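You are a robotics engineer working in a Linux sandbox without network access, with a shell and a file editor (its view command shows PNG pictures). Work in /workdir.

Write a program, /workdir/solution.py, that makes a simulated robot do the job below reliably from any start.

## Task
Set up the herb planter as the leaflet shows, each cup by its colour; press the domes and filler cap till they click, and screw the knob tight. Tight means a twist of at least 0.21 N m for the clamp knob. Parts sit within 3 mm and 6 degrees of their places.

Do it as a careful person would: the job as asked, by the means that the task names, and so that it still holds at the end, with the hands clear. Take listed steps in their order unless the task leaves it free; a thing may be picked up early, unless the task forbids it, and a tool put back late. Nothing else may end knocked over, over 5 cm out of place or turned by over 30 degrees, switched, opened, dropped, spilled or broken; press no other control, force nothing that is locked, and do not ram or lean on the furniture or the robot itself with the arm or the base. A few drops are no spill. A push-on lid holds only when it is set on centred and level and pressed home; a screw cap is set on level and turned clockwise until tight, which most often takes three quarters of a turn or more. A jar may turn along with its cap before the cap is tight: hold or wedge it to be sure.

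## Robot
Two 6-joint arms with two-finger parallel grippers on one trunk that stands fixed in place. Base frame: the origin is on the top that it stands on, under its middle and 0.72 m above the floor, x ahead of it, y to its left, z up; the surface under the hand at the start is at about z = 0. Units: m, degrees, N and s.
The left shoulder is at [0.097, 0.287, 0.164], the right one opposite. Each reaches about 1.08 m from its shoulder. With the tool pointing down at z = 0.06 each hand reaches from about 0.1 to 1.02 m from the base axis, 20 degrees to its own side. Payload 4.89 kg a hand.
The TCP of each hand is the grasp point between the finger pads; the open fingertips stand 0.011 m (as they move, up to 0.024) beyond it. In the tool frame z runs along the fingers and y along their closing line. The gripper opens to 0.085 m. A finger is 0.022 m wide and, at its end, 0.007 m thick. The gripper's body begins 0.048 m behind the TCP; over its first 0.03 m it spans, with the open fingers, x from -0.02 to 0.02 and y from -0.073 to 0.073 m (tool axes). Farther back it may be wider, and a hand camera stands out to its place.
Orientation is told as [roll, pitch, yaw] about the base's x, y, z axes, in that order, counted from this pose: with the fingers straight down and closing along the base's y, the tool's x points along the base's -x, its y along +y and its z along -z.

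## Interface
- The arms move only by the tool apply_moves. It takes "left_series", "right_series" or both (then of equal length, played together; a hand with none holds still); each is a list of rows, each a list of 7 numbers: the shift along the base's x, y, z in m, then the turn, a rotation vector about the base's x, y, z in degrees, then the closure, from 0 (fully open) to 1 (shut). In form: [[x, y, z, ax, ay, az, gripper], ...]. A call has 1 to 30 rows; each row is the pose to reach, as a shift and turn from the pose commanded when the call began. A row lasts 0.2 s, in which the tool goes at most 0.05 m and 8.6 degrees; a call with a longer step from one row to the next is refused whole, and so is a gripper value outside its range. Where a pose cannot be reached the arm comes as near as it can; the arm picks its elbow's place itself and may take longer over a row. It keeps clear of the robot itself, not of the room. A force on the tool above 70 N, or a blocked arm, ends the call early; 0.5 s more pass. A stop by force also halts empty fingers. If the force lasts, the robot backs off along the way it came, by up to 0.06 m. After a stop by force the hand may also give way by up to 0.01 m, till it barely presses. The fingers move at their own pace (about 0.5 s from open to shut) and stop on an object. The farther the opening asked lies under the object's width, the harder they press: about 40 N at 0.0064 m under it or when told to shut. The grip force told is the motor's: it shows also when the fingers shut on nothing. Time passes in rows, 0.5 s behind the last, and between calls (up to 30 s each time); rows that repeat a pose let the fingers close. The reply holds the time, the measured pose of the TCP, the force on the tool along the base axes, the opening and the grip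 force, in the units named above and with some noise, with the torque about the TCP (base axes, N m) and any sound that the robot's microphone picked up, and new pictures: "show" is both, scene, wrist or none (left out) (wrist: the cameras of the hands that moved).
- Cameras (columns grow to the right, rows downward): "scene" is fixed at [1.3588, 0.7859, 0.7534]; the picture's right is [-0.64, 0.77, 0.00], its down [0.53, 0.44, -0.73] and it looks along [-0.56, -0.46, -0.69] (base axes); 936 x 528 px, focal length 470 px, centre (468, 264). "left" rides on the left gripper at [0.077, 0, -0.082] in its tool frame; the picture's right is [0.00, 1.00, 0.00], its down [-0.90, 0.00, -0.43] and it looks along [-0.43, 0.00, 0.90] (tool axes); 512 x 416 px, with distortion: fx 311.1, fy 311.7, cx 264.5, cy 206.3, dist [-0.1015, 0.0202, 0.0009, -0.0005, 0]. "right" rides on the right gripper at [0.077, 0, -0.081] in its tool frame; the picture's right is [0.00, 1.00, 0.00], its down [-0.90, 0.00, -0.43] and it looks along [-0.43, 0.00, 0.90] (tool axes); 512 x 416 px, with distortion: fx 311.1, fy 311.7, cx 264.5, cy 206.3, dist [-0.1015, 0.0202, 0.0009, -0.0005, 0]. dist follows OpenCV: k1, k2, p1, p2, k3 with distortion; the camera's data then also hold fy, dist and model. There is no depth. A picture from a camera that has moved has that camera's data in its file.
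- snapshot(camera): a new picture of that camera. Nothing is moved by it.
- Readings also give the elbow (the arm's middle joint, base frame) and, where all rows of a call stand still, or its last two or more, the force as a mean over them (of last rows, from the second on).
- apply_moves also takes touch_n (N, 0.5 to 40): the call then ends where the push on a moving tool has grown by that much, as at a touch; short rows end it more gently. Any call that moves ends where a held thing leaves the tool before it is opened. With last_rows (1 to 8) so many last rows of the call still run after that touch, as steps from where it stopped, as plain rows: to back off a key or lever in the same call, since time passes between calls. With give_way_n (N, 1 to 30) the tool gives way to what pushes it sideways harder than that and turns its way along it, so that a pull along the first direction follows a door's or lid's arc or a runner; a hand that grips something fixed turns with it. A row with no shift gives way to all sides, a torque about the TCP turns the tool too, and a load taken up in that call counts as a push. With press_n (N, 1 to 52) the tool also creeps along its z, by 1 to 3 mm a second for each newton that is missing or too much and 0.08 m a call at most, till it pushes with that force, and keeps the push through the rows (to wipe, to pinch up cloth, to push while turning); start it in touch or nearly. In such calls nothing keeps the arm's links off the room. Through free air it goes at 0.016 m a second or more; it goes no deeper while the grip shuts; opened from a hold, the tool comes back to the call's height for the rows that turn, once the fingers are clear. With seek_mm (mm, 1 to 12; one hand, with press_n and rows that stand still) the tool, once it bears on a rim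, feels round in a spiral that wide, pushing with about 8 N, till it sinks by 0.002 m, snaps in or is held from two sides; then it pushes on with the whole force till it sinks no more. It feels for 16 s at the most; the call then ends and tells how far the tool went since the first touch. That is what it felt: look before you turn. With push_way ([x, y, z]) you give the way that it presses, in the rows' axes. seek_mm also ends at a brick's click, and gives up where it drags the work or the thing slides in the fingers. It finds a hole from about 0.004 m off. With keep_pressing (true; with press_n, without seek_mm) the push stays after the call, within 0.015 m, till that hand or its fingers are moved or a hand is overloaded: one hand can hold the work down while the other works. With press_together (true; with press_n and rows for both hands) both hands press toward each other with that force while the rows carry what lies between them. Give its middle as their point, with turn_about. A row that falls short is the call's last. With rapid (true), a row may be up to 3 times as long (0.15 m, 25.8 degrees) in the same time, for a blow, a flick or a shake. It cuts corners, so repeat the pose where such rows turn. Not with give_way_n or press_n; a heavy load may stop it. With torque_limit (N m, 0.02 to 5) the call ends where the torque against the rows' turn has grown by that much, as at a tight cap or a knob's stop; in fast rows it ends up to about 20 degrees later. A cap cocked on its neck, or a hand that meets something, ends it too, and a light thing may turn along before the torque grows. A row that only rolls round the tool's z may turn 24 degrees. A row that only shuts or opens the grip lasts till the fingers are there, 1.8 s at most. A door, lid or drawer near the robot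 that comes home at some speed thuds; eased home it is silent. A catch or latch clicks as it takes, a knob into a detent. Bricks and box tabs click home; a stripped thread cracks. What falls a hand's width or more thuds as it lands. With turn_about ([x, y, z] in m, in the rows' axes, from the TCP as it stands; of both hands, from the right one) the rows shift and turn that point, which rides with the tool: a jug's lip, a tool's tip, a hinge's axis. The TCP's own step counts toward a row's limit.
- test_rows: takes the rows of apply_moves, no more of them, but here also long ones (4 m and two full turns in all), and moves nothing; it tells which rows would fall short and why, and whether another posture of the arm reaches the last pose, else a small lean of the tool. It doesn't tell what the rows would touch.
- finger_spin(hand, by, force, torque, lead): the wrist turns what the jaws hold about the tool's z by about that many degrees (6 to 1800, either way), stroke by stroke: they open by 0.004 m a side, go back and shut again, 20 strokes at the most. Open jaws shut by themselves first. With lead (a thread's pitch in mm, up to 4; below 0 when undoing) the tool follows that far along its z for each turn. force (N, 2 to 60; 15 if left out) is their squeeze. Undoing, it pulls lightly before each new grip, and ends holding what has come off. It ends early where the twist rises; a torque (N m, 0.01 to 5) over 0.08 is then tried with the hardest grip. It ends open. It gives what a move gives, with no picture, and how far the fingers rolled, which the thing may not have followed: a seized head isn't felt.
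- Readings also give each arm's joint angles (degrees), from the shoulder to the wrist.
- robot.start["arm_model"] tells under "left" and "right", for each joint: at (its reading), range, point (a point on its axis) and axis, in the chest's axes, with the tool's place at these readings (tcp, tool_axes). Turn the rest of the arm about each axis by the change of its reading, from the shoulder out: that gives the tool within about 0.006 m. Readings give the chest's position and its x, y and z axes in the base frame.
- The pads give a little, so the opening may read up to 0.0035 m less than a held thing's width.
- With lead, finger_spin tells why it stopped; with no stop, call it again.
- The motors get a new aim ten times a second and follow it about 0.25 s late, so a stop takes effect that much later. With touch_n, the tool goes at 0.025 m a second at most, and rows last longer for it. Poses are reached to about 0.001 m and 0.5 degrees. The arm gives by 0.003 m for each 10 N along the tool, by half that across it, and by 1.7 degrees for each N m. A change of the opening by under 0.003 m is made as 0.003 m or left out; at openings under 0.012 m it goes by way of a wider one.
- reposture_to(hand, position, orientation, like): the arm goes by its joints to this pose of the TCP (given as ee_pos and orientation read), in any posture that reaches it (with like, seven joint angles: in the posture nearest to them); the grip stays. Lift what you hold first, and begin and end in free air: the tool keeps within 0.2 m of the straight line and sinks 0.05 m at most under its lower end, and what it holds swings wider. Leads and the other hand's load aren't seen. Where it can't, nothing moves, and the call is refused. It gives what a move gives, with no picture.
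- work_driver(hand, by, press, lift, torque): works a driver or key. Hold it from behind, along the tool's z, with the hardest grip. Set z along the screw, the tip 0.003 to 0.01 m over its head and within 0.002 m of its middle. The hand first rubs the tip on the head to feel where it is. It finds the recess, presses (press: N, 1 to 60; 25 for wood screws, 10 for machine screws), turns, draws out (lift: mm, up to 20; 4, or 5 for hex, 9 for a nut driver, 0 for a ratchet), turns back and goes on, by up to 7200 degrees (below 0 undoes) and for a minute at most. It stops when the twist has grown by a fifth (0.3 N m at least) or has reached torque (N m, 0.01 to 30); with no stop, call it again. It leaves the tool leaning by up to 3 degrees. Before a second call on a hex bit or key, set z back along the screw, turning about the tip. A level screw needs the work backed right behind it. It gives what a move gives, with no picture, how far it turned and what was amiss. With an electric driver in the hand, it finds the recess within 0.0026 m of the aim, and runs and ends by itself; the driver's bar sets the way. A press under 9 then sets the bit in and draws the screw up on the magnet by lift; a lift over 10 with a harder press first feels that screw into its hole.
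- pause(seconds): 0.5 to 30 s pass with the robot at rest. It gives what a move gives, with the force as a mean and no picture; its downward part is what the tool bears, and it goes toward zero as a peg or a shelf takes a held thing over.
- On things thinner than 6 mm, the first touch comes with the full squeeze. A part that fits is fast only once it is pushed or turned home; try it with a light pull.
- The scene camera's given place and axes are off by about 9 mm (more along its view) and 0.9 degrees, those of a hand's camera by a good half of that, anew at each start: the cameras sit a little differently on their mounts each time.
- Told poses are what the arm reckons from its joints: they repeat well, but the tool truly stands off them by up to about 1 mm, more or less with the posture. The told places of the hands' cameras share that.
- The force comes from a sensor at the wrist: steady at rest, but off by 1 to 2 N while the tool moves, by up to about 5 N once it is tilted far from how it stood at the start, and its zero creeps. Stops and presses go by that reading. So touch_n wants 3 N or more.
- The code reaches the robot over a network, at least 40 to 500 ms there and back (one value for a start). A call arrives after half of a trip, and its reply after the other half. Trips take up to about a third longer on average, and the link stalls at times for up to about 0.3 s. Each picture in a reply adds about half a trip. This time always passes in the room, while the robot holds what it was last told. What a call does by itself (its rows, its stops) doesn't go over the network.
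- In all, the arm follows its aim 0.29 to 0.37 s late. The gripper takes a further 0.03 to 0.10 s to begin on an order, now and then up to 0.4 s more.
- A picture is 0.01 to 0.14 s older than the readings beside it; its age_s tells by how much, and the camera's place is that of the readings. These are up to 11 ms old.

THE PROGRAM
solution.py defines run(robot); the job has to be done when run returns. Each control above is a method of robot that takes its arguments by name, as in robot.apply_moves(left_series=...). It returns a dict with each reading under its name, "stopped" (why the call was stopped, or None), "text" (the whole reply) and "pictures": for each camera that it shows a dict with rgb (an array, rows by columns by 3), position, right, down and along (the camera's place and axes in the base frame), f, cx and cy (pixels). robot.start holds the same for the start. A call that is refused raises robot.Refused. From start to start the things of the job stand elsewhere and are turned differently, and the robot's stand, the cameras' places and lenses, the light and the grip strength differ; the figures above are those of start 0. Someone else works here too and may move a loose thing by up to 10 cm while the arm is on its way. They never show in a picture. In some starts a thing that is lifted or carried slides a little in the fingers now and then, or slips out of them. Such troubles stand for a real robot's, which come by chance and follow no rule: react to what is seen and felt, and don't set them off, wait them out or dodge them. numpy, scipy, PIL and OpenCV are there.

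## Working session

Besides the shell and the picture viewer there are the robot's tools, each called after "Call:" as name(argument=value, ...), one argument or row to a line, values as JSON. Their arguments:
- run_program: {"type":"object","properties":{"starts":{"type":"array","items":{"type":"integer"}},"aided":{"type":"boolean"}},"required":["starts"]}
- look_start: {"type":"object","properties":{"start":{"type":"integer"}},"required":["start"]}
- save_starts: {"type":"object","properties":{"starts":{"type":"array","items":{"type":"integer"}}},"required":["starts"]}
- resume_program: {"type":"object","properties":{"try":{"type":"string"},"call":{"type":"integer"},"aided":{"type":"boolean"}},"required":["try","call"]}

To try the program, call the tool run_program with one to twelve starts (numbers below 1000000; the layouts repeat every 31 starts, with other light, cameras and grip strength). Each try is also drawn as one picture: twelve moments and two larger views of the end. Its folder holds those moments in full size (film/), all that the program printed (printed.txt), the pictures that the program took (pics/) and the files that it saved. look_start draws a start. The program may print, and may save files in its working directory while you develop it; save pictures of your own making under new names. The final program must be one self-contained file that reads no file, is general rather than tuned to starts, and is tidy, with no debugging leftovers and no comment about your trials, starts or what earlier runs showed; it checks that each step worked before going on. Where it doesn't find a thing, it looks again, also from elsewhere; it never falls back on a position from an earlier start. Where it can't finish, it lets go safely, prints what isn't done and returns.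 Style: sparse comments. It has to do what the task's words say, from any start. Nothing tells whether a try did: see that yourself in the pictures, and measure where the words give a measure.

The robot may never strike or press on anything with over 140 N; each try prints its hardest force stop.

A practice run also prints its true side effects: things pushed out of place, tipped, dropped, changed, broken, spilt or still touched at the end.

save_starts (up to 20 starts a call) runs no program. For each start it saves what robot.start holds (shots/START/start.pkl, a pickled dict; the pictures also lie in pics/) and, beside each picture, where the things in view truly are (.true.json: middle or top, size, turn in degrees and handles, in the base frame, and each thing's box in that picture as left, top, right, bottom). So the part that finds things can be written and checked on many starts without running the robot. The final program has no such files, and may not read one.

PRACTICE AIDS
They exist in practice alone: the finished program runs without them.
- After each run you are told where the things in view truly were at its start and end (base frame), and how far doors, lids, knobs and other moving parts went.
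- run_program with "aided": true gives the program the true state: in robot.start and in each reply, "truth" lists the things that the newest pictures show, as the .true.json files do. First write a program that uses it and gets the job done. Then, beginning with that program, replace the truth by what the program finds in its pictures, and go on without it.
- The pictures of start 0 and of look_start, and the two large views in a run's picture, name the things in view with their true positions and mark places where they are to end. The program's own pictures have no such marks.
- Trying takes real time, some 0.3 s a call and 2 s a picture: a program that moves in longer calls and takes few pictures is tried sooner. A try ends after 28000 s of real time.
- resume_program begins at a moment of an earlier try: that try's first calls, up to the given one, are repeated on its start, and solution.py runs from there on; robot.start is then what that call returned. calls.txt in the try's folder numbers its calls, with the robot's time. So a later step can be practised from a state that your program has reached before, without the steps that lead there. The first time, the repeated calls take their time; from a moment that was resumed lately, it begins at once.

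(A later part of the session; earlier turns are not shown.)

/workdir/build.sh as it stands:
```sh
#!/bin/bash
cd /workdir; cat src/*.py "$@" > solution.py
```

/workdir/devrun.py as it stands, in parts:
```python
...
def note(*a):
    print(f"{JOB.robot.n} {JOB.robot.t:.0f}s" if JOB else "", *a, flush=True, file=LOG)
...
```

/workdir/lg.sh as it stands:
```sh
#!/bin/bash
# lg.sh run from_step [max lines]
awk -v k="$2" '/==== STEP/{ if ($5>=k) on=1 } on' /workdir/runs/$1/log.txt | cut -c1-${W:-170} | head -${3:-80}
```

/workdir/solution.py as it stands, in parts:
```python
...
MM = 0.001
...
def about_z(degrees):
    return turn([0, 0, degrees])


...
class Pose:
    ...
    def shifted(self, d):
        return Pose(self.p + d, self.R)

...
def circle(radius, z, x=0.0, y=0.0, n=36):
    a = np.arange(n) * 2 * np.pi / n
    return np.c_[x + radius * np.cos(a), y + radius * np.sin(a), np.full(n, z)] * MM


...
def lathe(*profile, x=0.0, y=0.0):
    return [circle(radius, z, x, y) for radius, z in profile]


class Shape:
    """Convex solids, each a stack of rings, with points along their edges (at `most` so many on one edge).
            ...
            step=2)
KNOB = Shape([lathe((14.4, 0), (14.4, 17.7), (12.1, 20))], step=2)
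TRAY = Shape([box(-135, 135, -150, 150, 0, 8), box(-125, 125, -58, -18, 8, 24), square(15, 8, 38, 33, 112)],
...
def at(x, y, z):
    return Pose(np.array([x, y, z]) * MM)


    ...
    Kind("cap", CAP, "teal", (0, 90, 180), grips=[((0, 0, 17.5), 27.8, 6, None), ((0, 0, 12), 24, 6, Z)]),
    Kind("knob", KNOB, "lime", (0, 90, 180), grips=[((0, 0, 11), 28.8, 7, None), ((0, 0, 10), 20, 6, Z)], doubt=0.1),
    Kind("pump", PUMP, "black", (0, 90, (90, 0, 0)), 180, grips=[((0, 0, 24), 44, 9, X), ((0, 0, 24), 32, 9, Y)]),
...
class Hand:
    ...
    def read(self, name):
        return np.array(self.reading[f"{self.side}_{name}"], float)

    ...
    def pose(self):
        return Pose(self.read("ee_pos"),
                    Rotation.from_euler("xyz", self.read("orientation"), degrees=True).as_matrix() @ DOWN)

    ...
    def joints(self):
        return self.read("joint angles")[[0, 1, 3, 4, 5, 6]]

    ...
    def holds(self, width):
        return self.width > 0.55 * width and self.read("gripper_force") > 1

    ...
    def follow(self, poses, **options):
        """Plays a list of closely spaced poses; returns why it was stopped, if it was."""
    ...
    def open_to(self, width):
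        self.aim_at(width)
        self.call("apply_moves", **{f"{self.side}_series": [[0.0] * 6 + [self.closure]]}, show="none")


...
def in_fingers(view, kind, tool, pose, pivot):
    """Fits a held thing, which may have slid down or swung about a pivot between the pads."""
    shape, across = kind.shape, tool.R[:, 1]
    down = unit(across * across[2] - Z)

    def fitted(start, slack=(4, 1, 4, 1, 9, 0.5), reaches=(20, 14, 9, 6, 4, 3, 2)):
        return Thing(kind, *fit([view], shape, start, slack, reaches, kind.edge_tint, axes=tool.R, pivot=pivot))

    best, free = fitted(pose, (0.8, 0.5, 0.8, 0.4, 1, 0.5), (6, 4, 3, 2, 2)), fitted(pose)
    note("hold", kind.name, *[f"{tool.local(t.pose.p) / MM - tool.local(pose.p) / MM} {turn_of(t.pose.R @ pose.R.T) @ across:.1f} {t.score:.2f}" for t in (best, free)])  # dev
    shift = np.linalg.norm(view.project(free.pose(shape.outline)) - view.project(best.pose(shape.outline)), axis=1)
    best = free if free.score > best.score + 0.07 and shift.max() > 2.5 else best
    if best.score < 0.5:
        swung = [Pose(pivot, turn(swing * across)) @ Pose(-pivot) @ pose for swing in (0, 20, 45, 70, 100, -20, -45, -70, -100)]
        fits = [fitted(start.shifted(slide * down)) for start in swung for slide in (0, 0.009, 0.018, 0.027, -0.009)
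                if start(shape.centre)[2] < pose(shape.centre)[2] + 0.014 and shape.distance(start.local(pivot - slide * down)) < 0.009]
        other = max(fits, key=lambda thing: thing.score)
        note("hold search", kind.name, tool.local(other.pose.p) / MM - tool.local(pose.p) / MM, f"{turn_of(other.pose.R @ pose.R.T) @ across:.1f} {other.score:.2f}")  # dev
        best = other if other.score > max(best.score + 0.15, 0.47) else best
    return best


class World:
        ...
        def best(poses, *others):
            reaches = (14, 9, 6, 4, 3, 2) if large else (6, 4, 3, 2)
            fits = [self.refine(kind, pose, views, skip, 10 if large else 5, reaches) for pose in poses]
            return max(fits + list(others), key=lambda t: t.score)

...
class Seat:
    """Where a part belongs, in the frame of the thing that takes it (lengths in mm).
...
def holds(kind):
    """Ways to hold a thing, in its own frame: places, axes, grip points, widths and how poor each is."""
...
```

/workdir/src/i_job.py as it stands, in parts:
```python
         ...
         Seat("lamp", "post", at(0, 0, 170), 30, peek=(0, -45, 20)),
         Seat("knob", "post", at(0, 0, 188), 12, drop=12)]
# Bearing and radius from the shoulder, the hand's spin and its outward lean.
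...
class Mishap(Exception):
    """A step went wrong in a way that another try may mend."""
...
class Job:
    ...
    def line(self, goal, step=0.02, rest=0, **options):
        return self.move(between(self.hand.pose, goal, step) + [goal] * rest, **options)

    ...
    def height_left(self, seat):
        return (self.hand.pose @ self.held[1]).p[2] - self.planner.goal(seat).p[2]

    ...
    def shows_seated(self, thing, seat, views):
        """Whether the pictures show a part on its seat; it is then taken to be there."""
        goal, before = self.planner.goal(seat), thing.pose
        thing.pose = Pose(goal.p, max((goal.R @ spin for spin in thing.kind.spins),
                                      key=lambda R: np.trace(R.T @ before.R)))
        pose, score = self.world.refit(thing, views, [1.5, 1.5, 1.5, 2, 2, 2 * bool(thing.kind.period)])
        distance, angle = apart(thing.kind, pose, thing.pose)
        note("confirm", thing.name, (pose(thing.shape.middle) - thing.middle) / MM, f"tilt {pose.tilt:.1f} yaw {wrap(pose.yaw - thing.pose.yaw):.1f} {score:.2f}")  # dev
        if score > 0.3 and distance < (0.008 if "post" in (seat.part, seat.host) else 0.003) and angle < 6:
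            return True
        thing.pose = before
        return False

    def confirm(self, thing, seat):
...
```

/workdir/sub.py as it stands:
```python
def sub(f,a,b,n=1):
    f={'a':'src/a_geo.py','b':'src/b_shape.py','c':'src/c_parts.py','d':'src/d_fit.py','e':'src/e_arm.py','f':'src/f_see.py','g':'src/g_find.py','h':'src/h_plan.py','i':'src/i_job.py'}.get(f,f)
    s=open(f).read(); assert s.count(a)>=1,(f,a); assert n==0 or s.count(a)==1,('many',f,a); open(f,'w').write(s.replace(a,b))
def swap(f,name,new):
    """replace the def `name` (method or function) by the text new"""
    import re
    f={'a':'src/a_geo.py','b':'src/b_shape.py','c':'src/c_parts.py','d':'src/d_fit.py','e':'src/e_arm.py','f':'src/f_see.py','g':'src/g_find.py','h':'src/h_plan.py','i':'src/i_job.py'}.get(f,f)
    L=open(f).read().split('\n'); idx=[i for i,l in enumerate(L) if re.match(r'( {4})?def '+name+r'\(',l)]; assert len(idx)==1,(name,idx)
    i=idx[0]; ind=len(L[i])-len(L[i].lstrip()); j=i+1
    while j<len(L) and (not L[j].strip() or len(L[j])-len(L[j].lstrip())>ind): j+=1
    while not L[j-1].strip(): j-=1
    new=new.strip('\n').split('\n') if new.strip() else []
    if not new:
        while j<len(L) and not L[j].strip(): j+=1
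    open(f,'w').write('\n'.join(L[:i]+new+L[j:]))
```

```bash
cd /workdir && cat > v/e1.py <<'E'
from sub import *
sub('c','KNOB = Shape([lathe((14.4, 0), (14.4, 17.7), (12.1, 20))], step=2)','KNOB = Shape([lathe((14.4, 0), (15, 15.2), (12.1, 20))], [circle(12.1, 20)], 2)')
sub('c','grips=[((0, 0, 11), 28.8, 7, None)','grips=[((0, 0, 11), 29.8, 7, None)')
sub('g','best = other if other.score > max(best.score + 0.15, 0.47) else best','best = other if other.score > max(best.score + 0.15, free.score + 0.05, 0.47) else best')
sub('i','Seat("knob", "post", at(0, 0, 188), 12, drop=12)]','Seat("knob", "post", at(0, 0, 188), 12, drop=12, peek=(0, 0, 48))]')
sub('i','''        if score > 0.3 and distance < (0.008 if "post" in (seat.part, seat.host) else 0.003) and angle < 6:
            return True
        thing.pose = before
        return False
''','''        seated = score > 0.3 and distance < (0.008 if "post" in (seat.part, seat.host) else 0.003) and angle < 6
        thing.pose = goal if seated else before
        return seated
''')
swap('i','screw','''    def roll(self, degrees, step=8, **options):
        """Turns the hand clockwise about the knob's axis; returns why it was stopped, if it was."""
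        start = self.hand.pose
        centre = (start @ self.held[1]).p
        angles = np.linspace(0, degrees, int(abs(degrees) / step) + 2)[1:]
        return self.hand.follow([Pose(centre, about_z(-a)) @ Pose(-centre) @ start for a in angles], **options)

    def screw(self, seat):
        hand = self.hand

        def tell(*a):
            note(*a, f"left {self.height_left(seat) / MM:.2f} q {hand.joints[5]:.1f} w {hand.width / MM:.1f}", hand.read("moment") * 100, hand.read("force"), (hand.reading["stopped"] or "")[:70])

        self.line(hand.pose.shifted(0.002 * Z))
        self.roll(hand.joints[5] - 168)
        tell("back")
        for press in (5, 12, 12):
            self.line(hand.pose.shifted(-0.004 * Z), 0.001, touch=3.5)
            top = self.height_left(seat)
            tell("touch")
            for _ in range(6):
                self.roll(55, press_n=press)
                tell("start", press)
            self.robot.snapshot(camera="left")
            here = hand.pose
            self.line(here.shifted(0.0015 * Z), rest=3)
            tell("eased")
            if self.height_left(seat) < top + 0.0003:
                break
            self.line(here.shifted(0.005 * Z), rest=3)
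            tell("pulled")
            self.roll(-330)
        for _ in range(9):
            hand.open_to(0.04)
            self.roll(hand.joints[5] - 168)
            hand.open_to(0)
            tell("regrip")
            if not hand.holds(0.03):
                raise Mishap("lost")
            near = self.height_left(seat) < 0.004
            stopped = self.roll(330, 4 if near else 8, press_n=3, torque_limit=0.12)
            tell("sweep")
            if stopped:
                break
        hand.open_to(0.04)
        self.roll(hand.joints[5] - 100)
        self.robot.snapshot(camera="left")
        hand.open_to(0)
        for limit in (0.15, 0.22, 0.3, 0.4, 0.5, 0.7):
            tell("before")
            stopped = self.roll(25, 0.7, torque_limit=limit)
            tell("twist", limit)
            hand.open_to(0.04)
            self.robot.snapshot(camera="left")
            hand.open_to(0)
            if not stopped and limit > 0.25:
                break
''')
E
python v/e1.py; sed -i 's/^ONLY = .*/ONLY = [16, 17, 18]/' devrun.py; ./build.sh devrun.py; python -c "import ast;ast.parse(open('solution.py').read())"; sed -n '/def roll/,/def shows/p' src/i_job.py | head -20
```

```text
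    def roll(self, degrees, step=8, **options):
        """Turns the hand clockwise about the knob's axis; returns why it was stopped, if it was."""
        start = self.hand.pose
        centre = (start @ self.held[1]).p
        angles = np.linspace(0, degrees, int(abs(degrees) / step) + 2)[1:]
        return self.hand.follow([Pose(centre, about_z(-a)) @ Pose(-centre) @ start for a in angles], **options)

    def screw(self, seat):
        hand = self.hand

        def tell(*a):
            note(*a, f"left {self.height_left(seat) / MM:.2f} q {hand.joints[5]:.1f} w {hand.width / MM:.1f}", hand.read("moment") * 100, hand.read("force"), (hand.reading["stopped"] or "")[:70])

        self.line(hand.pose.shifted(0.002 * Z))
        self.roll(hand.joints[5] - 168)
        tell("back")
        for press in (5, 12, 12):
            self.line(hand.pose.shifted(-0.004 * Z), 0.001, touch=3.5)
            top = self.height_left(seat)
            tell("touch")
```

Call:
run_program(
  starts=[1,2,3,4,6,7,8,9,10,11,13,19],
)

```text
start 1: the program ran to its end; ended at 647 s after 349 calls; force stops 0; side effects: none; picture: runs/016_start1/film.png
truly, at the start (base frame, m): planter tank middle [0.498, 0.332, 0.04], turned 40.0 degrees; water pump middle [0.745, 0.227, 0.029], turned 32.0 degrees; planter deck middle [0.211, 0.111, 0.023], turned -155.0 degrees; purple pod cup middle [0.799, 0.508, 0.036], turned 49.0 degrees; seed pellet middle [0.927, 0.49, 0.039], turned -13.0 degrees; yellow pod cup middle [0.682, 0.405, 0.036], turned 127.0 degrees; seed pellet middle [0.813, 0.408, 0.039], turned 49.0 degrees; orange pod cup middle [0.799, 0.633, 0.036], turned -156.0 degrees; seed pellet middle [0.856, 0.458, 0.039], turned 49.0 degrees; blue pod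 cup middle [0.77, 0.448, 0.036], turned 77.0 degrees; seed pellet middle [0.929, 0.644, 0.031], turned 106.0 degrees; level stick middle [0.64, 0.497, 0.012], turned 23.0 degrees; lamp post middle [0.424, 0.095, 0.108], turned 45.0 degrees; grow lamp middle [0.407, -0.067, 0.017], turned -141.0 degrees; clear dome middle [0.587, 0.193, 0.018], turned -173.0 degrees; clear dome middle [0.865, 0.362, 0.026], turned 49.0 degrees
truly, at the end (base frame, m): planter tank middle [0.534, 0.32, 0.04], turned 46.0 degrees; water pump middle [0.745, 0.227, 0.029], turned 32.0 degrees; planter deck middle [0.211, 0.111, 0.023], turned -155.0 degrees; purple pod cup middle [0.799, 0.508, 0.036], turned 49.0 degrees; seed pellet middle [0.927, 0.49, 0.039], turned -13.0 degrees; yellow pod cup middle [0.682, 0.405, 0.036], turned 127.0 degrees; seed pellet middle [0.813, 0.408, 0.039], turned 49.0 degrees; orange pod cup middle [0.799, 0.633, 0.036], turned -156.0 degrees; seed pellet middle [0.856, 0.458, 0.039], turned 49.0 degrees; blue pod cup middle [0.77, 0.448, 0.036], turned 77.0 degrees; seed pellet middle [0.929, 0.644, 0.031], turned 106.0 degrees; level stick middle [0.64, 0.497, 0.012], turned 23.0 degrees; lamp post middle [0.485, 0.368, 0.12], turned 136.0 degrees; grow lamp middle [0.52, 0.334, 0.197], turned 46.0 degrees; clear dome middle [0.587, 0.193, 0.018], turned -173.0 degrees; clear dome middle [0.865, 0.362, 0.026], turned 49.0 degrees
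Not done: knob

start 2: the program ran to its end; ended at 935 s after 449 calls; force stops 0; side effects: none; picture: runs/016_start2/film.png
truly, at the start (base frame, m): planter tank middle [0.501, 0.412, 0.04], turned 45.0 degrees; water pump middle [0.692, 0.523, 0.037], turned 25.0 degrees; planter deck middle [0.214, 0.189, 0.022], turned -142.0 degrees; purple pod cup middle [0.817, 0.595, 0.036], turned 45.0 degrees; seed pellet middle [0.745, 0.26, 0.031], turned -49.0 degrees; yellow pod cup middle [0.69, 0.417, 0.028], turned -136.0 degrees; seed pellet middle [0.824, 0.494, 0.039], turned 45.0 degrees; orange pod cup middle [0.864, 0.641, 0.036], turned 45.0 degrees; seed pellet middle [0.871, 0.541, 0.039], turned 45.0 degrees; blue pod cup middle [0.77, 0.548, 0.036], turned 45.0 degrees; seed pellet middle [0.817, 0.318, 0.031], turned 130.0 degrees; level stick middle [0.942, 0.444, 0.012], turned 45.0 degrees; lamp post middle [0.444, 0.158, 0.108], turned 46.0 degrees; grow lamp middle [0.403, 0.049, 0.017], turned 46.0 degrees; clear dome middle [1.056, 0.598, 0.018], turned 108.0 degrees; clear dome middle [0.567, 0.211, 0.018], turned 89.0 degrees
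truly, at the end (base frame, m): planter tank middle [0.495, 0.399, 0.04], turned 36.0 degrees; water pump middle [0.692, 0.523, 0.037], turned 25.0 degrees; planter deck middle [0.213, 0.189, 0.022], turned -141.0 degrees; purple pod cup middle [0.817, 0.595, 0.036], turned 45.0 degrees; seed pellet middle [0.745, 0.26, 0.031], turned -49.0 degrees; yellow pod cup middle [0.69, 0.417, 0.028], turned -136.0 degrees; seed pellet middle [0.824, 0.494, 0.039], turned 45.0 degrees; orange pod cup middle [0.864, 0.641, 0.036], turned 45.0 degrees; seed pellet middle [0.871, 0.541, 0.039], turned 45.0 degrees; blue pod cup middle [0.77, 0.548, 0.036], turned 45.0 degrees; seed pellet middle [0.817, 0.318, 0.031], turned 130.0 degrees; level stick middle [0.942, 0.444, 0.012], turned 45.0 degrees; lamp post middle [0.454, 0.454, 0.12], turned 126.0 degrees; grow lamp middle [0.481, 0.413, 0.198], turned 34.0 degrees; clear dome middle [1.056, 0.598, 0.018], turned 108.0 degrees; clear dome middle [0.567, 0.211, 0.018], turned 89.0 degrees
Not done: knob

start 3: the program ran to its end; ended at 314 s after 145 calls; force stops 0; side effects: none; picture: runs/016_start3/film.png
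truly, at the start (base frame, m): planter tank middle [0.545, 0.357, 0.04], turned 45.0 degrees; water pump middle [0.929, 0.324, 0.037], turned 110.0 degrees; planter deck middle [0.3, 0.076, 0.023], turned 7.0 degrees; purple pod cup middle [0.888, 0.524, 0.036], turned 45.0 degrees; seed pellet middle [0.847, 0.722, 0.031], turned -135.0 degrees; yellow pod cup middle [0.729, 0.404, 0.019], turned 87.0 degrees; seed pellet middle [0.895, 0.423, 0.039], turned 45.0 degrees; orange pod cup middle [1.0, 0.612, 0.028], turned -96.0 degrees; seed pellet middle [0.941, 0.47, 0.039], turned 45.0 degrees; blue pod cup middle [0.842, 0.464, 0.036], turned -67.0 degrees; seed pellet middle [1.089, 0.596, 0.031], turned 129.0 degrees; level stick middle [1.043, 0.403, 0.011], turned 61.0 degrees; lamp post middle [0.522, 0.055, 0.108], turned 41.0 degrees; grow lamp middle [0.47, -0.05, 0.017], turned 41.0 degrees; clear dome middle [0.681, 0.275, 0.018], turned -159.0 degrees; clear dome middle [0.782, 0.222, 0.018], turned 0.0 degrees
truly, at the end (base frame, m): planter tank middle [0.545, 0.357, 0.04], turned 45.0 degrees; water pump middle [0.929, 0.324, 0.037], turned 110.0 degrees; planter deck middle [0.3, 0.076, 0.023], turned 7.0 degrees; purple pod cup middle [0.888, 0.524, 0.036], turned 45.0 degrees; seed pellet middle [0.847, 0.722, 0.031], turned -135.0 degrees; yellow pod cup middle [0.729, 0.404, 0.019], turned 87.0 degrees; seed pellet middle [0.895, 0.423, 0.039], turned 45.0 degrees; orange pod cup middle [1.0, 0.612, 0.028], turned -96.0 degrees; seed pellet middle [0.941, 0.47, 0.039], turned 45.0 degrees; blue pod cup middle [0.842, 0.464, 0.036], turned -67.0 degrees; seed pellet middle [1.089, 0.596, 0.031], turned 129.0 degrees; level stick middle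 [1.043, 0.403, 0.011], turned 61.0 degrees; lamp post middle [0.496, 0.406, 0.12], turned 135.0 degrees; grow lamp middle [0.531, 0.371, 0.196], turned 45.0 degrees; clear dome middle [0.681, 0.275, 0.018], turned -159.0 degrees; clear dome middle [0.782, 0.222, 0.018], turned 0.0 degrees
Not done: knob

start 4: the program ran to its end; ended at 447 s after 184 calls; force stops 0; side effects: none; picture: runs/016_start4/film.png
truly, at the start (base frame, m): planter tank middle [0.571, 0.338, 0.04], turned 46.0 degrees; water pump middle [0.696, 0.475, 0.037], turned 134.0 degrees; planter deck middle [0.321, 0.041, 0.023], turned -137.0 degrees; purple pod cup middle [0.881, 0.523, 0.036], turned 45.0 degrees; seed pellet middle [0.905, 0.686, 0.031], turned 161.0 degrees; yellow pod cup middle [0.787, 0.43, 0.036], turned 45.0 degrees; seed pellet middle [0.888, 0.423, 0.039], turned 45.0 degrees; orange pod cup middle [1.012, 0.674, 0.028], turned -10.0 degrees; seed pellet middle [0.935, 0.47, 0.039], turned 45.0 degrees; blue pod cup middle [0.834, 0.477, 0.036], turned 45.0 degrees; seed pellet middle [0.886, 0.345, 0.039], turned -176.0 degrees; level stick middle [0.839, 0.693, 0.007], turned -37.0 degrees; lamp post middle [0.51, 0.086, 0.108], turned 58.0 degrees; grow lamp middle [0.492, -0.03, 0.017], turned 58.0 degrees; clear dome middle [0.698, 0.198, 0.018], turned -32.0 degrees; clear dome middle [0.953, 0.295, 0.018], turned -5.0 degrees
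truly, at the end (base frame, m): planter tank middle [0.571, 0.337, 0.04], turned 46.0 degrees; water pump middle [0.696, 0.475, 0.037], turned 134.0 degrees; planter deck middle [0.321, 0.041, 0.023], turned -137.0 degrees; purple pod cup middle [0.881, 0.523, 0.036], turned 45.0 degrees; seed pellet middle [0.905, 0.686, 0.031], turned 161.0 degrees; yellow pod cup middle [0.787, 0.43, 0.036], turned 45.0 degrees; seed pellet middle [0.888, 0.423, 0.039], turned 45.0 degrees; orange pod cup middle [1.012, 0.674, 0.028], turned -10.0 degrees; seed pellet middle [0.935, 0.47, 0.039], turned 45.0 degrees; blue pod cup middle [0.834, 0.477, 0.036], turned 45.0 degrees; seed pellet middle [0.886, 0.345, 0.039], turned -176.0 degrees; level stick middle [0.839, 0.693, 0.007], turned -37.0 degrees; lamp post middle [0.522, 0.384, 0.12], turned 46.0 degrees; grow lamp middle [0.555, 0.349, 0.198], turned 44.0 degrees; clear dome middle [0.698, 0.198, 0.018], turned -32.0 degrees; clear dome middle [0.953, 0.295, 0.018], turned -5.0 degrees
Done.

start 6: the program ran to its end; ended at 488 s after 198 calls; force stops 0; side effects: none; picture: runs/016_start6/film.png
truly, at the start (base frame, m): planter tank middle [0.571, 0.341, 0.04], turned 35.0 degrees; water pump middle [0.725, 0.298, 0.029], turned -137.0 degrees; planter deck middle [0.339, 0.111, 0.023], turned -153.0 degrees; purple pod cup middle [0.888, 0.524, 0.036], turned 45.0 degrees; seed pellet middle [0.828, 0.261, 0.031], turned 50.0 degrees; yellow pod cup middle [0.773, 0.423, 0.036], turned -135.0 degrees; seed pellet middle [0.895, 0.423, 0.039], turned 45.0 degrees; orange pod cup middle [0.69, 0.693, 0.028], turned 141.0 degrees; seed pellet middle [0.941, 0.47, 0.039], turned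 45.0 degrees; blue pod cup middle [0.841, 0.477, 0.036], turned 45.0 degrees; seed pellet middle [0.963, 0.658, 0.031], turned -164.0 degrees; level stick middle [0.784, 0.33, 0.007], turned 19.0 degrees; lamp post middle [0.535, 0.069, 0.108], turned 46.0 degrees; grow lamp middle [0.492, -0.04, 0.017], turned 46.0 degrees; clear dome middle [0.883, 0.339, 0.026], turned 36.0 degrees; clear dome middle [0.632, 0.147, 0.018], turned -110.0 degrees
truly, at the end (base frame, m): planter tank middle [0.571, 0.336, 0.04], turned 36.0 degrees; water pump middle [0.725, 0.298, 0.029], turned -137.0 degrees; planter deck middle [0.339, 0.111, 0.023], turned -153.0 degrees; purple pod cup middle [0.888, 0.524, 0.036], turned 45.0 degrees; seed pellet middle [0.828, 0.261, 0.031], turned 50.0 degrees; yellow pod cup middle [0.773, 0.423, 0.036], turned -135.0 degrees; seed pellet middle [0.895, 0.423, 0.039], turned 45.0 degrees; orange pod cup middle [0.69, 0.693, 0.028], turned 141.0 degrees; seed pellet middle [0.941, 0.47, 0.039], turned 45.0 degrees; blue pod cup middle [0.841, 0.477, 0.036], turned 45.0 degrees; seed pellet middle [0.963, 0.658, 0.031], turned -164.0 degrees; level stick middle [0.784, 0.33, 0.007], turned 19.0 degrees; lamp post middle [0.531, 0.391, 0.12], turned 126.0 degrees; grow lamp middle [0.558, 0.351, 0.198], turned 34.0 degrees; clear dome middle [0.883, 0.339, 0.026], turned 36.0 degrees; clear dome middle [0.632, 0.147, 0.018], turned -110.0 degrees
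Done.

start 7: the program ran to its end; ended at 641 s after 307 calls; force stops 4, the hardest at 101 N; side effects: none; picture: runs/016_start7/film.png
truly, at the start (base frame, m): planter tank middle [0.522, 0.341, 0.04], turned -40.0 degrees; water pump middle [0.735, 0.559, 0.037], turned -153.0 degrees; planter deck middle [0.326, 0.148, 0.023], turned 39.0 degrees; purple pod cup middle [0.843, 0.544, 0.036], turned 45.0 degrees; seed pellet middle [0.711, 0.231, 0.031], turned -100.0 degrees; yellow pod cup middle [0.75, 0.451, 0.036], turned 45.0 degrees; seed pellet middle [0.85, 0.443, 0.039], turned 45.0 degrees; orange pod cup middle [0.815, 0.835, 0.028], turned -178.0 degrees; seed pellet middle [0.897, 0.49, 0.039], turned 45.0 degrees; blue pod cup middle [0.796, 0.497, 0.036], turned 45.0 degrees; seed pellet middle [0.942, 0.392, 0.039], turned -104.0 degrees; level stick middle [0.73, 0.356, 0.007], turned 44.0 degrees; lamp post middle [0.46, 0.123, 0.108], turned 39.0 degrees; grow lamp middle [0.406, 0.019, 0.017], turned 39.0 degrees; clear dome middle [0.617, 0.141, 0.018], turned -161.0 degrees; clear dome middle [0.719, 0.136, 0.018], turned -26.0 degrees
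truly, at the end (base frame, m): planter tank middle [0.555, 0.32, 0.04], turned -43.0 degrees; water pump middle [0.735, 0.559, 0.037], turned -153.0 degrees; planter deck middle [0.326, 0.148, 0.023], turned 39.0 degrees; purple pod cup middle [0.843, 0.544, 0.036], turned 45.0 degrees; seed pellet middle [0.711, 0.231, 0.031], turned -100.0 degrees; yellow pod cup middle [0.752, 0.451, 0.036], turned 47.0 degrees; seed pellet middle [0.85, 0.443, 0.039], turned 45.0 degrees; orange pod cup middle [0.815, 0.835, 0.028], turned -178.0 degrees; seed pellet middle [0.897, 0.49, 0.039], turned 45.0 degrees; blue pod cup middle [0.796, 0.497, 0.036], turned 45.0 degrees; seed pellet middle [0.942, 0.392, 0.039], turned -104.0 degrees; level stick middle [0.73, 0.356, 0.007], turned 44.0 degrees; lamp post middle [0.579, 0.297, 0.076], turned 8.0 degrees; grow lamp middle [0.586, 0.386, 0.099], turned -173.0 degrees; clear dome middle [0.617, 0.141, 0.018], turned -161.0 degrees; clear dome middle [0.719, 0.136, 0.018], turned -26.0 degrees
Not done: knob

start 8: the program ran to its end; ended at 658 s after 337 calls; force stops 0; side effects: none; picture: runs/016_start8/film.png
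truly, at the start (base frame, m): planter tank middle [0.543, 0.352, 0.04], turned 44.0 degrees; water pump middle [0.706, 0.286, 0.029], turned -127.0 degrees; planter deck middle [0.301, 0.055, 0.023], turned 78.0 degrees; purple pod cup middle [0.881, 0.512, 0.036], turned 45.0 degrees; seed pellet middle [0.885, 0.606, 0.039], turned 147.0 degrees; yellow pod cup middle [0.8, 0.386, 0.036], turned 153.0 degrees; seed pellet middle [0.889, 0.412, 0.039], turned 45.0 degrees; orange pod cup middle [0.981, 0.719, 0.028], turned -174.0 degrees; seed pellet middle [0.935, 0.459, 0.039], turned 45.0 degrees; blue pod cup middle [0.835, 0.465, 0.036], turned 45.0 degrees; seed pellet middle [0.784, 0.727, 0.031], turned -77.0 degrees; level stick middle [0.765, 0.336, 0.007], turned 180.0 degrees; lamp post middle [0.524, 0.057, 0.108], turned 45.0 degrees; grow lamp middle [0.48, -0.052, 0.017], turned 45.0 degrees; clear dome middle [0.791, 0.257, 0.018], turned 172.0 degrees; clear dome middle [0.646, 0.117, 0.018], turned 150.0 degrees
truly, at the end (base frame, m): planter tank middle [0.572, 0.353, 0.04], turned 53.0 degrees; water pump middle [0.706, 0.286, 0.029], turned -127.0 degrees; planter deck middle [0.301, 0.055, 0.023], turned 78.0 degrees; purple pod cup middle [0.881, 0.512, 0.036], turned 45.0 degrees; seed pellet middle [0.885, 0.606, 0.039], turned 147.0 degrees; yellow pod cup middle [0.8, 0.386, 0.036], turned 153.0 degrees; seed pellet middle [0.889, 0.412, 0.039], turned 45.0 degrees; orange pod cup middle [0.981, 0.719, 0.028], turned -174.0 degrees; seed pellet middle [0.935, 0.459, 0.039], turned 45.0 degrees; blue pod cup middle [0.835, 0.465, 0.036], turned 45.0 degrees; seed pellet middle [0.784, 0.727, 0.031], turned -77.0 degrees; level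 stick middle [0.765, 0.336, 0.007], turned 180.0 degrees; lamp post middle [0.517, 0.395, 0.12], turned 143.0 degrees; grow lamp middle [0.557, 0.367, 0.197], turned 53.0 degrees; clear dome middle [0.791, 0.257, 0.018], turned 172.0 degrees; clear dome middle [0.646, 0.117, 0.018], turned 150.0 degrees
Not done: knob

start 9: the program ran to its end; ended at 715 s after 375 calls; force stops 0; side effects: none; picture: runs/016_start9/film.png
truly, at the start (base frame, m): planter tank middle [0.549, 0.483, 0.04], turned 42.0 degrees; water pump middle [0.573, 0.283, 0.029], turned 146.0 degrees; planter deck middle [0.263, 0.182, 0.023], turned -109.0 degrees; purple pod cup middle [0.852, 0.63, 0.036], turned 45.0 degrees; seed pellet middle [0.69, 0.445, 0.031], turned -41.0 degrees; yellow pod cup middle [0.829, 0.444, 0.036], turned 152.0 degrees; seed pellet middle [0.859, 0.529, 0.039], turned 45.0 degrees; orange pod cup middle [0.919, 0.791, 0.028], turned 71.0 degrees; seed pellet middle [0.906, 0.576, 0.039], turned 45.0 degrees; blue pod cup middle [0.806, 0.583, 0.036], turned 45.0 degrees; seed pellet middle [0.837, 0.873, 0.031], turned -154.0 degrees; level stick middle [0.759, 0.468, 0.011], turned 2.0 degrees; lamp post middle [0.48, 0.227, 0.108], turned 52.0 degrees; grow lamp middle [0.45, 0.114, 0.017], turned 52.0 degrees; clear dome middle [0.687, 0.201, 0.018], turned 68.0 degrees; clear dome middle [0.88, 0.399, 0.026], turned 159.0 degrees
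truly, at the end (base frame, m): planter tank middle [0.577, 0.472, 0.04], turned 51.0 degrees; water pump middle [0.573, 0.283, 0.029], turned 146.0 degrees; planter deck middle [0.263, 0.182, 0.023], turned -109.0 degrees; purple pod cup middle [0.853, 0.631, 0.036], turned 45.0 degrees; seed pellet middle [0.69, 0.445, 0.031], turned -41.0 degrees; yellow pod cup middle [0.829, 0.445, 0.036], turned 151.0 degrees; seed pellet middle [0.86, 0.53, 0.039], turned 45.0 degrees; orange pod cup middle [0.919, 0.791, 0.028], turned 71.0 degrees; seed pellet middle [0.907, 0.577, 0.039], turned 45.0 degrees; blue pod cup middle [0.807, 0.584, 0.036], turned 45.0 degrees; seed pellet middle [0.837, 0.873, 0.031], turned -154.0 degrees; level stick middle [0.759, 0.468, 0.011], turned 2.0 degrees; lamp post middle [0.524, 0.516, 0.12], turned 141.0 degrees; grow lamp middle [0.562, 0.486, 0.197], turned 51.0 degrees; clear dome middle [0.687, 0.201, 0.018], turned 68.0 degrees; clear dome middle [0.881, 0.4, 0.026], turned 158.0 degrees
Not done: knob

start 10: the program ran to its end; ended at 432 s after 171 calls; force stops 0; side effects: none; picture: runs/016_start10/film.png
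truly, at the start (base frame, m): planter tank middle [0.561, 0.347, 0.04], turned 45.0 degrees; water pump middle [0.832, 0.698, 0.029], turned -18.0 degrees; planter deck middle [0.369, 0.113, 0.023], turned 34.0 degrees; purple pod cup middle [0.888, 0.524, 0.036], turned 45.0 degrees; seed pellet middle [0.716, 0.139, 0.031], turned 98.0 degrees; yellow pod cup middle [0.696, 0.541, 0.019], turned -86.0 degrees; seed pellet middle [0.895, 0.423, 0.039], turned 45.0 degrees; orange pod cup middle [0.959, 0.588, 0.036], turned -30.0 degrees; seed pellet middle [0.941, 0.47, 0.039], turned 45.0 degrees; blue pod cup middle [0.841, 0.477, 0.036], turned 45.0 degrees; seed pellet middle [1.025, 0.492, 0.039], turned -163.0 degrees; level stick middle [0.77, 0.569, 0.012], turned 88.0 degrees; lamp post middle [0.5, 0.074, 0.108], turned 34.0 degrees; grow lamp middle [0.436, -0.024, 0.017], turned 34.0 degrees; clear dome middle [1.014, 0.417, 0.026], turned 2.0 degrees; clear dome middle [0.873, 0.226, 0.018], turned -130.0 degrees
truly, at the end (base frame, m): planter tank middle [0.558, 0.339, 0.04], turned 40.0 degrees; water pump middle [0.832, 0.698, 0.029], turned -18.0 degrees; planter deck middle [0.369, 0.113, 0.023], turned 34.0 degrees; purple pod cup middle [0.888, 0.524, 0.036], turned 45.0 degrees; seed pellet middle [0.716, 0.139, 0.031], turned 98.0 degrees; yellow pod cup middle [0.696, 0.541, 0.019], turned -86.0 degrees; seed pellet middle [0.895, 0.423, 0.039], turned 45.0 degrees; orange pod cup middle [0.959, 0.588, 0.036], turned -30.0 degrees; seed pellet middle [0.941, 0.47, 0.039], turned 45.0 degrees; blue pod cup middle [0.841, 0.477, 0.036], turned 45.0 degrees; seed pellet middle [1.025, 0.492, 0.039], turned -163.0 degrees; level stick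 middle [0.77, 0.569, 0.012], turned 88.0 degrees; lamp post middle [0.513, 0.391, 0.12], turned 40.0 degrees; grow lamp middle [0.543, 0.353, 0.198], turned 38.0 degrees; clear dome middle [1.014, 0.417, 0.026], turned 2.0 degrees; clear dome middle [0.873, 0.226, 0.018], turned -130.0 degrees
Done.

start 11: the program ran to its end; ended at 664 s after 340 calls; force stops 0; side effects: none; picture: runs/016_start11/film.png
truly, at the start (base frame, m): planter tank middle [0.579, 0.364, 0.04], turned 40.0 degrees; water pump middle [0.965, 0.425, 0.037], turned -137.0 degrees; planter deck middle [0.352, 0.119, 0.023], turned 56.0 degrees; purple pod cup middle [0.888, 0.524, 0.036], turned 45.0 degrees; seed pellet middle [0.827, 0.614, 0.039], turned -96.0 degrees; yellow pod cup middle [0.651, 0.583, 0.028], turned 8.0 degrees; seed pellet middle [0.895, 0.423, 0.039], turned 45.0 degrees; orange pod cup middle [1.022, 0.585, 0.019], turned 143.0 degrees; seed pellet middle [0.941, 0.47, 0.039], turned 45.0 degrees; blue pod cup middle [0.841, 0.477, 0.036], turned 45.0 degrees; seed pellet middle [1.119, 0.504, 0.031], turned -18.0 degrees; level stick middle [1.006, 0.627, 0.007], turned -19.0 degrees; lamp post middle [0.517, 0.118, 0.108], turned 52.0 degrees; grow lamp middle [0.486, 0.005, 0.017], turned 52.0 degrees; clear dome middle [0.973, 0.318, 0.022], turned -175.0 degrees; clear dome middle [0.821, 0.799, 0.018], turned -90.0 degrees
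truly, at the end (base frame, m): planter tank middle [0.614, 0.368, 0.04], turned 53.0 degrees; water pump middle [0.967, 0.427, 0.037], turned -138.0 degrees; planter deck middle [0.352, 0.119, 0.023], turned 56.0 degrees; purple pod cup middle [0.891, 0.527, 0.036], turned 44.0 degrees; seed pellet middle [0.833, 0.618, 0.039], turned -97.0 degrees; seed pellet middle [0.897, 0.426, 0.039], turned 44.0 degrees; orange pod cup middle [1.022, 0.585, 0.019], turned 143.0 degrees; seed pellet middle [0.945, 0.472, 0.039], turned 44.0 degrees; blue pod cup middle [0.844, 0.48, 0.036], turned 44.0 degrees; seed pellet middle [1.119, 0.504, 0.031], turned -18.0 degrees; level stick middle [1.006, 0.627, 0.007], turned -19.0 degrees; lamp post middle [0.559, 0.411, 0.12], turned 143.0 degrees; grow lamp middle [0.599, 0.382, 0.197], turned 53.0 degrees; clear dome middle [0.974, 0.319, 0.022], turned -177.0 degrees; clear dome middle [0.821, 0.799, 0.018], turned -90.0 degrees; clear dome middle [0.713, 0.147, 0.018], turned 64.0 degrees
Not done: knob

start 13: the program ran to its end; ended at 1002 s after 453 calls; force stops 1, the hardest at 87 N; side effects: none; picture: runs/016_start13/film.png
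truly, at the start (base frame, m): planter tank middle [0.566, 0.345, 0.04], turned 37.0 degrees; water pump middle [0.598, 0.126, 0.029], turned -36.0 degrees; planter deck middle [0.339, 0.039, 0.023], turned 55.0 degrees; purple pod cup middle [0.888, 0.524, 0.036], turned 45.0 degrees; seed pellet middle [0.689, 0.183, 0.031], turned -68.0 degrees; yellow pod cup middle [0.667, 0.678, 0.028], turned 23.0 degrees; seed pellet middle [0.895, 0.423, 0.039], turned 45.0 degrees; orange pod cup middle [0.929, 0.607, 0.036], turned 41.0 degrees; seed pellet middle [0.941, 0.47, 0.039], turned 45.0 degrees; blue pod cup middle [0.841, 0.477, 0.036], turned 45.0 degrees; seed pellet middle [1.105, 0.472, 0.031], turned 116.0 degrees; level stick middle [0.723, 0.314, 0.007], turned 134.0 degrees; lamp post middle [0.497, 0.076, 0.108], turned 54.0 degrees; grow lamp middle [0.471, -0.038, 0.017], turned 54.0 degrees; clear dome middle [0.997, 0.656, 0.018], turned 30.0 degrees; clear dome middle [0.779, 0.261, 0.018], turned 29.0 degrees
truly, at the end (base frame, m): planter tank middle [0.5, 0.469, 0.04], turned -167.0 degrees; water pump middle [0.598, 0.126, 0.029], turned -36.0 degrees; planter deck middle [0.339, 0.039, 0.023], turned 55.0 degrees; purple pod cup middle [0.912, 0.502, 0.036], turned 53.0 degrees; seed pellet middle [0.689, 0.183, 0.031], turned -68.0 degrees; yellow pod cup middle [0.667, 0.678, 0.028], turned 23.0 degrees; seed pellet middle [0.933, 0.403, 0.039], turned 53.0 degrees; orange pod cup middle [0.941, 0.59, 0.036], turned 49.0 degrees; seed pellet middle [0.973, 0.456, 0.039], turned 53.0 degrees; blue pod cup middle [0.872, 0.45, 0.036], turned 53.0 degrees; seed pellet middle [1.121, 0.485, 0.031], turned 129.0 degrees; level stick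 middle [0.723, 0.314, 0.007], turned 135.0 degrees; lamp post middle [0.517, 0.402, 0.12], turned -77.0 degrees; grow lamp middle [0.508, 0.45, 0.198], turned -169.0 degrees; clear dome middle [0.997, 0.656, 0.018], turned 30.0 degrees; clear dome middle [0.779, 0.261, 0.018], turned 29.0 degrees
Not done: knob

start 19: the program ran to its end; ended at 485 s after 184 calls; force stops 0; side effects: none; picture: runs/016_start19/film.png
truly, at the start (base frame, m): planter tank middle [0.574, 0.356, 0.04], turned 48.0 degrees; water pump middle [0.927, 0.267, 0.033], turned -83.0 degrees; planter deck middle [0.305, 0.131, 0.023], turned -51.0 degrees; purple pod cup middle [0.888, 0.524, 0.036], turned 45.0 degrees; seed pellet middle [0.66, 0.212, 0.031], turned 121.0 degrees; yellow pod cup middle [0.695, 0.551, 0.018], turned 54.0 degrees; seed pellet middle [0.895, 0.423, 0.039], turned 45.0 degrees; orange pod cup middle [0.719, 0.767, 0.028], turned 70.0 degrees; seed pellet middle [0.941, 0.47, 0.039], turned 45.0 degrees; blue pod cup middle [0.833, 0.451, 0.036], turned -135.0 degrees; seed pellet middle [1.067, 0.398, 0.031], turned 140.0 degrees; level stick middle [0.742, 0.395, 0.007], turned 53.0 degrees; lamp post middle [0.527, 0.07, 0.108], turned 36.0 degrees; grow lamp middle [0.674, 0.08, 0.013], turned 45.0 degrees; clear dome middle [0.707, 0.254, 0.018], turned 8.0 degrees; clear dome middle [1.124, 0.568, 0.018], turned -139.0 degrees
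truly, at the end (base frame, m): planter tank middle [0.58, 0.454, 0.04], turned 132.0 degrees; water pump middle [0.926, 0.269, 0.033], turned -86.0 degrees; planter deck middle [0.305, 0.131, 0.023], turned -51.0 degrees; purple pod cup middle [0.897, 0.533, 0.036], turned 42.0 degrees; seed pellet middle [0.66, 0.212, 0.031], turned 121.0 degrees; yellow pod cup middle [0.695, 0.551, 0.018], turned 54.0 degrees; seed pellet middle [0.899, 0.432, 0.039], turned 42.0 degrees; orange pod cup middle [0.719, 0.767, 0.028], turned 70.0 degrees; seed pellet middle [0.948, 0.476, 0.039], turned 42.0 degrees; blue pod cup middle [0.839, 0.463, 0.036], turned -138.0 degrees; seed pellet middle [1.067, 0.398, 0.031], turned 140.0 degrees; level stick middle [0.752, 0.4, 0.007], turned 27.0 degrees; lamp post middle [0.528, 0.408, 0.12], turned 132.0 degrees; grow lamp middle [0.566, 0.439, 0.198], turned 129.0 degrees; clear dome middle [0.707, 0.254, 0.018], turned 8.0 degrees; clear dome middle [1.124, 0.568, 0.018], turned -139.0 degrees
Done.
```

```bash
cd /workdir; for s in 4 1; do echo == $s; W=175 ./lg.sh 016_start$s 18 400 | grep -vE "hold|anchor|sight" | head -62; done
```

```text
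== 4
71 155s ==== STEP 18 knob cpu 31
79 172s grip knob tilt 15 direct False w 28.8/29.8 [ 0.7 -0.1  0.9] [-0.2 -0.3  0. ] 31.5
80 174s resting [114, 22]
84 180s stopped touch
84 180s aside knob [684.9 555.1   0. ] tilt 0 tool 15 [0.4 0.6 0. ]
93 197s grip knob tilt 0 direct True w 29.3/29.8 [0.3 0.2 0.1] [0.4 0.3 1. ] 31.5
96 202s host post [-0.2 -1.2 -0. ] 0.00 0.46
99 205s host post [0. 0. 0.] 0.00 0.00
104 212s stopped touch
104 212s down knob left 12.2 [0.6 0. ] [-0.2  0.1  0.5] [ 0. -0.  0.] 31.4
107 221s back left 13.94 q 166.7 w 29.3 [ 1. -4.  1.] [-0.3 -0.1 -0.1] 
108 223s stopped touch
108 223s touch left 12.24 q 166.6 w 29.3 [ 0. -6.  2.] [-0.5  0.   1.4] stopped in row 5 (left hand): the force on the tool changed by as much
109 225s start 5 left 7.52 q 111.2 w 29.3 [-3.  2.  4.] [-1.   0.4  7.6] 
110 227s start 5 left 7.22 q 56.8 w 29.3 [ 5. 12.  4.] [-0.5 -0.2  4.8] 
111 230s start 5 left 6.95 q 2.4 w 29.3 [10. -1.  3.] [-0.4  2.2  4.4] 
112 232s start 5 left 6.97 q -52.0 w 29.3 [24. -2.  4.] [0.4 1.2 5. ] 
113 234s start 5 left 6.74 q -107.2 w 29.3 [ 9. 11.  3.] [-0.2  1.3  4.9] 
114 236s start 5 left 6.64 q -162.8 w 29.3 [27.  2.  4.] [-0.1  2.   4.8] 
116 238s eased left 6.63 q -162.8 w 29.3 [23. -1.  1.] [0.2 1.6 0.3] 
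120 250s regrip left 6.35 q 167.6 w 29.3 [-4. -3.  2.] [0.1 0.3 0.5] 
122 260s sweep left 5.12 q -161.7 w 29.3 [28.  8.  6.] [-0.8  2.   2.8] 
126 273s regrip left 4.52 q 167.8 w 29.3 [-13.   3.   1.] [ 0.5  0.5 -0.4] 
128 283s sweep left 3.03 q -161.6 w 29.3 [31. 18.  5.] [-1.3  1.4  0.9] 
132 296s regrip left 3.05 q 167.8 w 29.3 [ -7. -10.   0.] [-0.5  0.7  0.7] 
135 314s sweep left 1.73 q -161.5 w 29.3 [29. 23.  5.] [-1.6  1.5  3.5] 
139 327s regrip left 1.22 q 167.7 w 29.3 [-11.  -9.   1.] [-0.4  0.7  0.6] 
142 346s sweep left -0.47 q -161.6 w 29.3 [28. 12.  6.] [-2.5  1.8  3.5] 
146 358s regrip left -1.06 q 167.7 w 29.3 [-4. -6.  1.] [-0.2  0.3 -0.5] 
149 377s sweep left -2.68 q -161.6 w 29.3 [30. 10.  7.] [-1.9  1.3  2.7] 
153 390s regrip left -2.97 q 167.7 w 29.5 [ -2. -10.   3.] [-0.5  0.5  0.4] 
155 402s sweep left -4.14 q -42.9 w 29.3 [ -1.  -9. -18.] [0.5 0.6 0. ] stopped in row 25 (left hand): the torque grew by the amount asked; th
159 409s before left -4.25 q 97.9 w 29.5 [-4. -7.  1.] [-0.1  0.2  0.2] 
160 410s twist 0.15 left -4.25 q 97.0 w 29.5 [-1. -4.  7.] [-0.5  0.3 -0.2] stopped in row 4 (left hand): the torque grew by the amount asked; the
163 413s before left -4.15 q 97.0 w 29.5 [-1. -8.  1.] [-0.3 -0.1  0.6] 
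164 414s twist 0.22 left -4.15 q 96.2 w 29.5 [ 2. -8.  5.] [-0.7  0.1 -0.1] stopped in row 4 (left hand): the torque grew by the amount asked; the
167 417s before left -4.05 q 96.2 w 29.5 [ 4. -9.  1.] [-0.2 -0.3  0.4] 
168 418s twist 0.3 left -4.04 q 94.4 w 29.5 [-4. -7. 13.] [-0.5  1.1 -0.6] stopped in row 4 (left hand): the torque grew by the amount asked; the
171 421s before left -3.84 q 94.5 w 30.0 [-5. -9.  1.] [-0.3  0.4 -0.2] 
172 424s twist 0.4 left -3.66 q 89.3 w 30.0 [-1. -8.  9.] [-0.2  1.   0.3] stopped in row 11 (left hand): the torque grew by the amount asked; th
175 428s before left -3.56 q 89.3 w 30.0 [-9. -8.  1.] [-0.2  0.4  0.5] 
177 438s twist 0.5 left -3.79 q 65.7 w 28.8 [ -7. -17.  52.] [0.2 3.1 0.2] 
183 443s confirm knob [ 1.5 -0.7 -0.1] tilt 0.8 yaw -0.0 0.65
184 446s END cpu 36
== 1
88 181s ==== STEP 18 knob cpu 39
94 195s stopped stopped in row 8 (left hand): the arm was blocked (upper arm on something outside); the commanded pose is now 
94 195s MISHAP Mishap the hand was stopped
102 209s stopped stopped in row 8 (left hand): the arm was blocked (upper arm on something outside); the commanded pose is now 
102 209s MISHAP Mishap the hand was stopped
110 223s grip knob tilt 23 direct False w 30.0/29.8 [-0.2  0.5  0.9] [0.3 0.5 1.1] 28.8
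111 224s resting [6]
115 233s stopped touch
115 233s aside knob [709.9 655.1   0. ] tilt 0 tool 23 [ 0.3  0.  -0.1]
124 248s grip knob tilt 0 direct True w 30.0/29.8 [-0.1  0.2  0. ] [0.3 0.  0.5] 28.9
127 253s host post [ 1.2 -2.1 -0. ] 0.00 0.60
130 256s host post [0. 0. 0.] 0.00 0.00
135 264s stopped touch
135 264s down knob left 7.6 [0.6 0.2] [ 0.9 -0.5  0.8] [ 0.   0.1 -0. ] 28.0
137 268s back left 9.29 q 143.5 w 0.0 [ 3.  4. -1.] [ 0.2 -0.3 -0.2] stopped in row 15 (left hand): the held thing left the tool; the comma
138 270s MISHAP Mishap the knob slipped out
146 282s look_for knob [(array([0.7, 0.6, 0. ]), np.float64(0.25192328239950235))]
174 330s track tank 0.06 [(array([ 36.1, -12.3,   0. ]), 0, 0.6)]
202 382s MISHAP Mishap the knob or the post isn't to be seen
231 433s MISHAP Mishap the knob or the post isn't to be seen
260 485s MISHAP Mishap the knob or the post isn't to be seen
289 536s MISHAP Mishap the knob or the post isn't to be seen
318 587s MISHAP Mishap the knob or the post isn't to be seen
347 637s MISHAP Mishap the knob or the post isn't to be seen
349 647s END cpu 79
```

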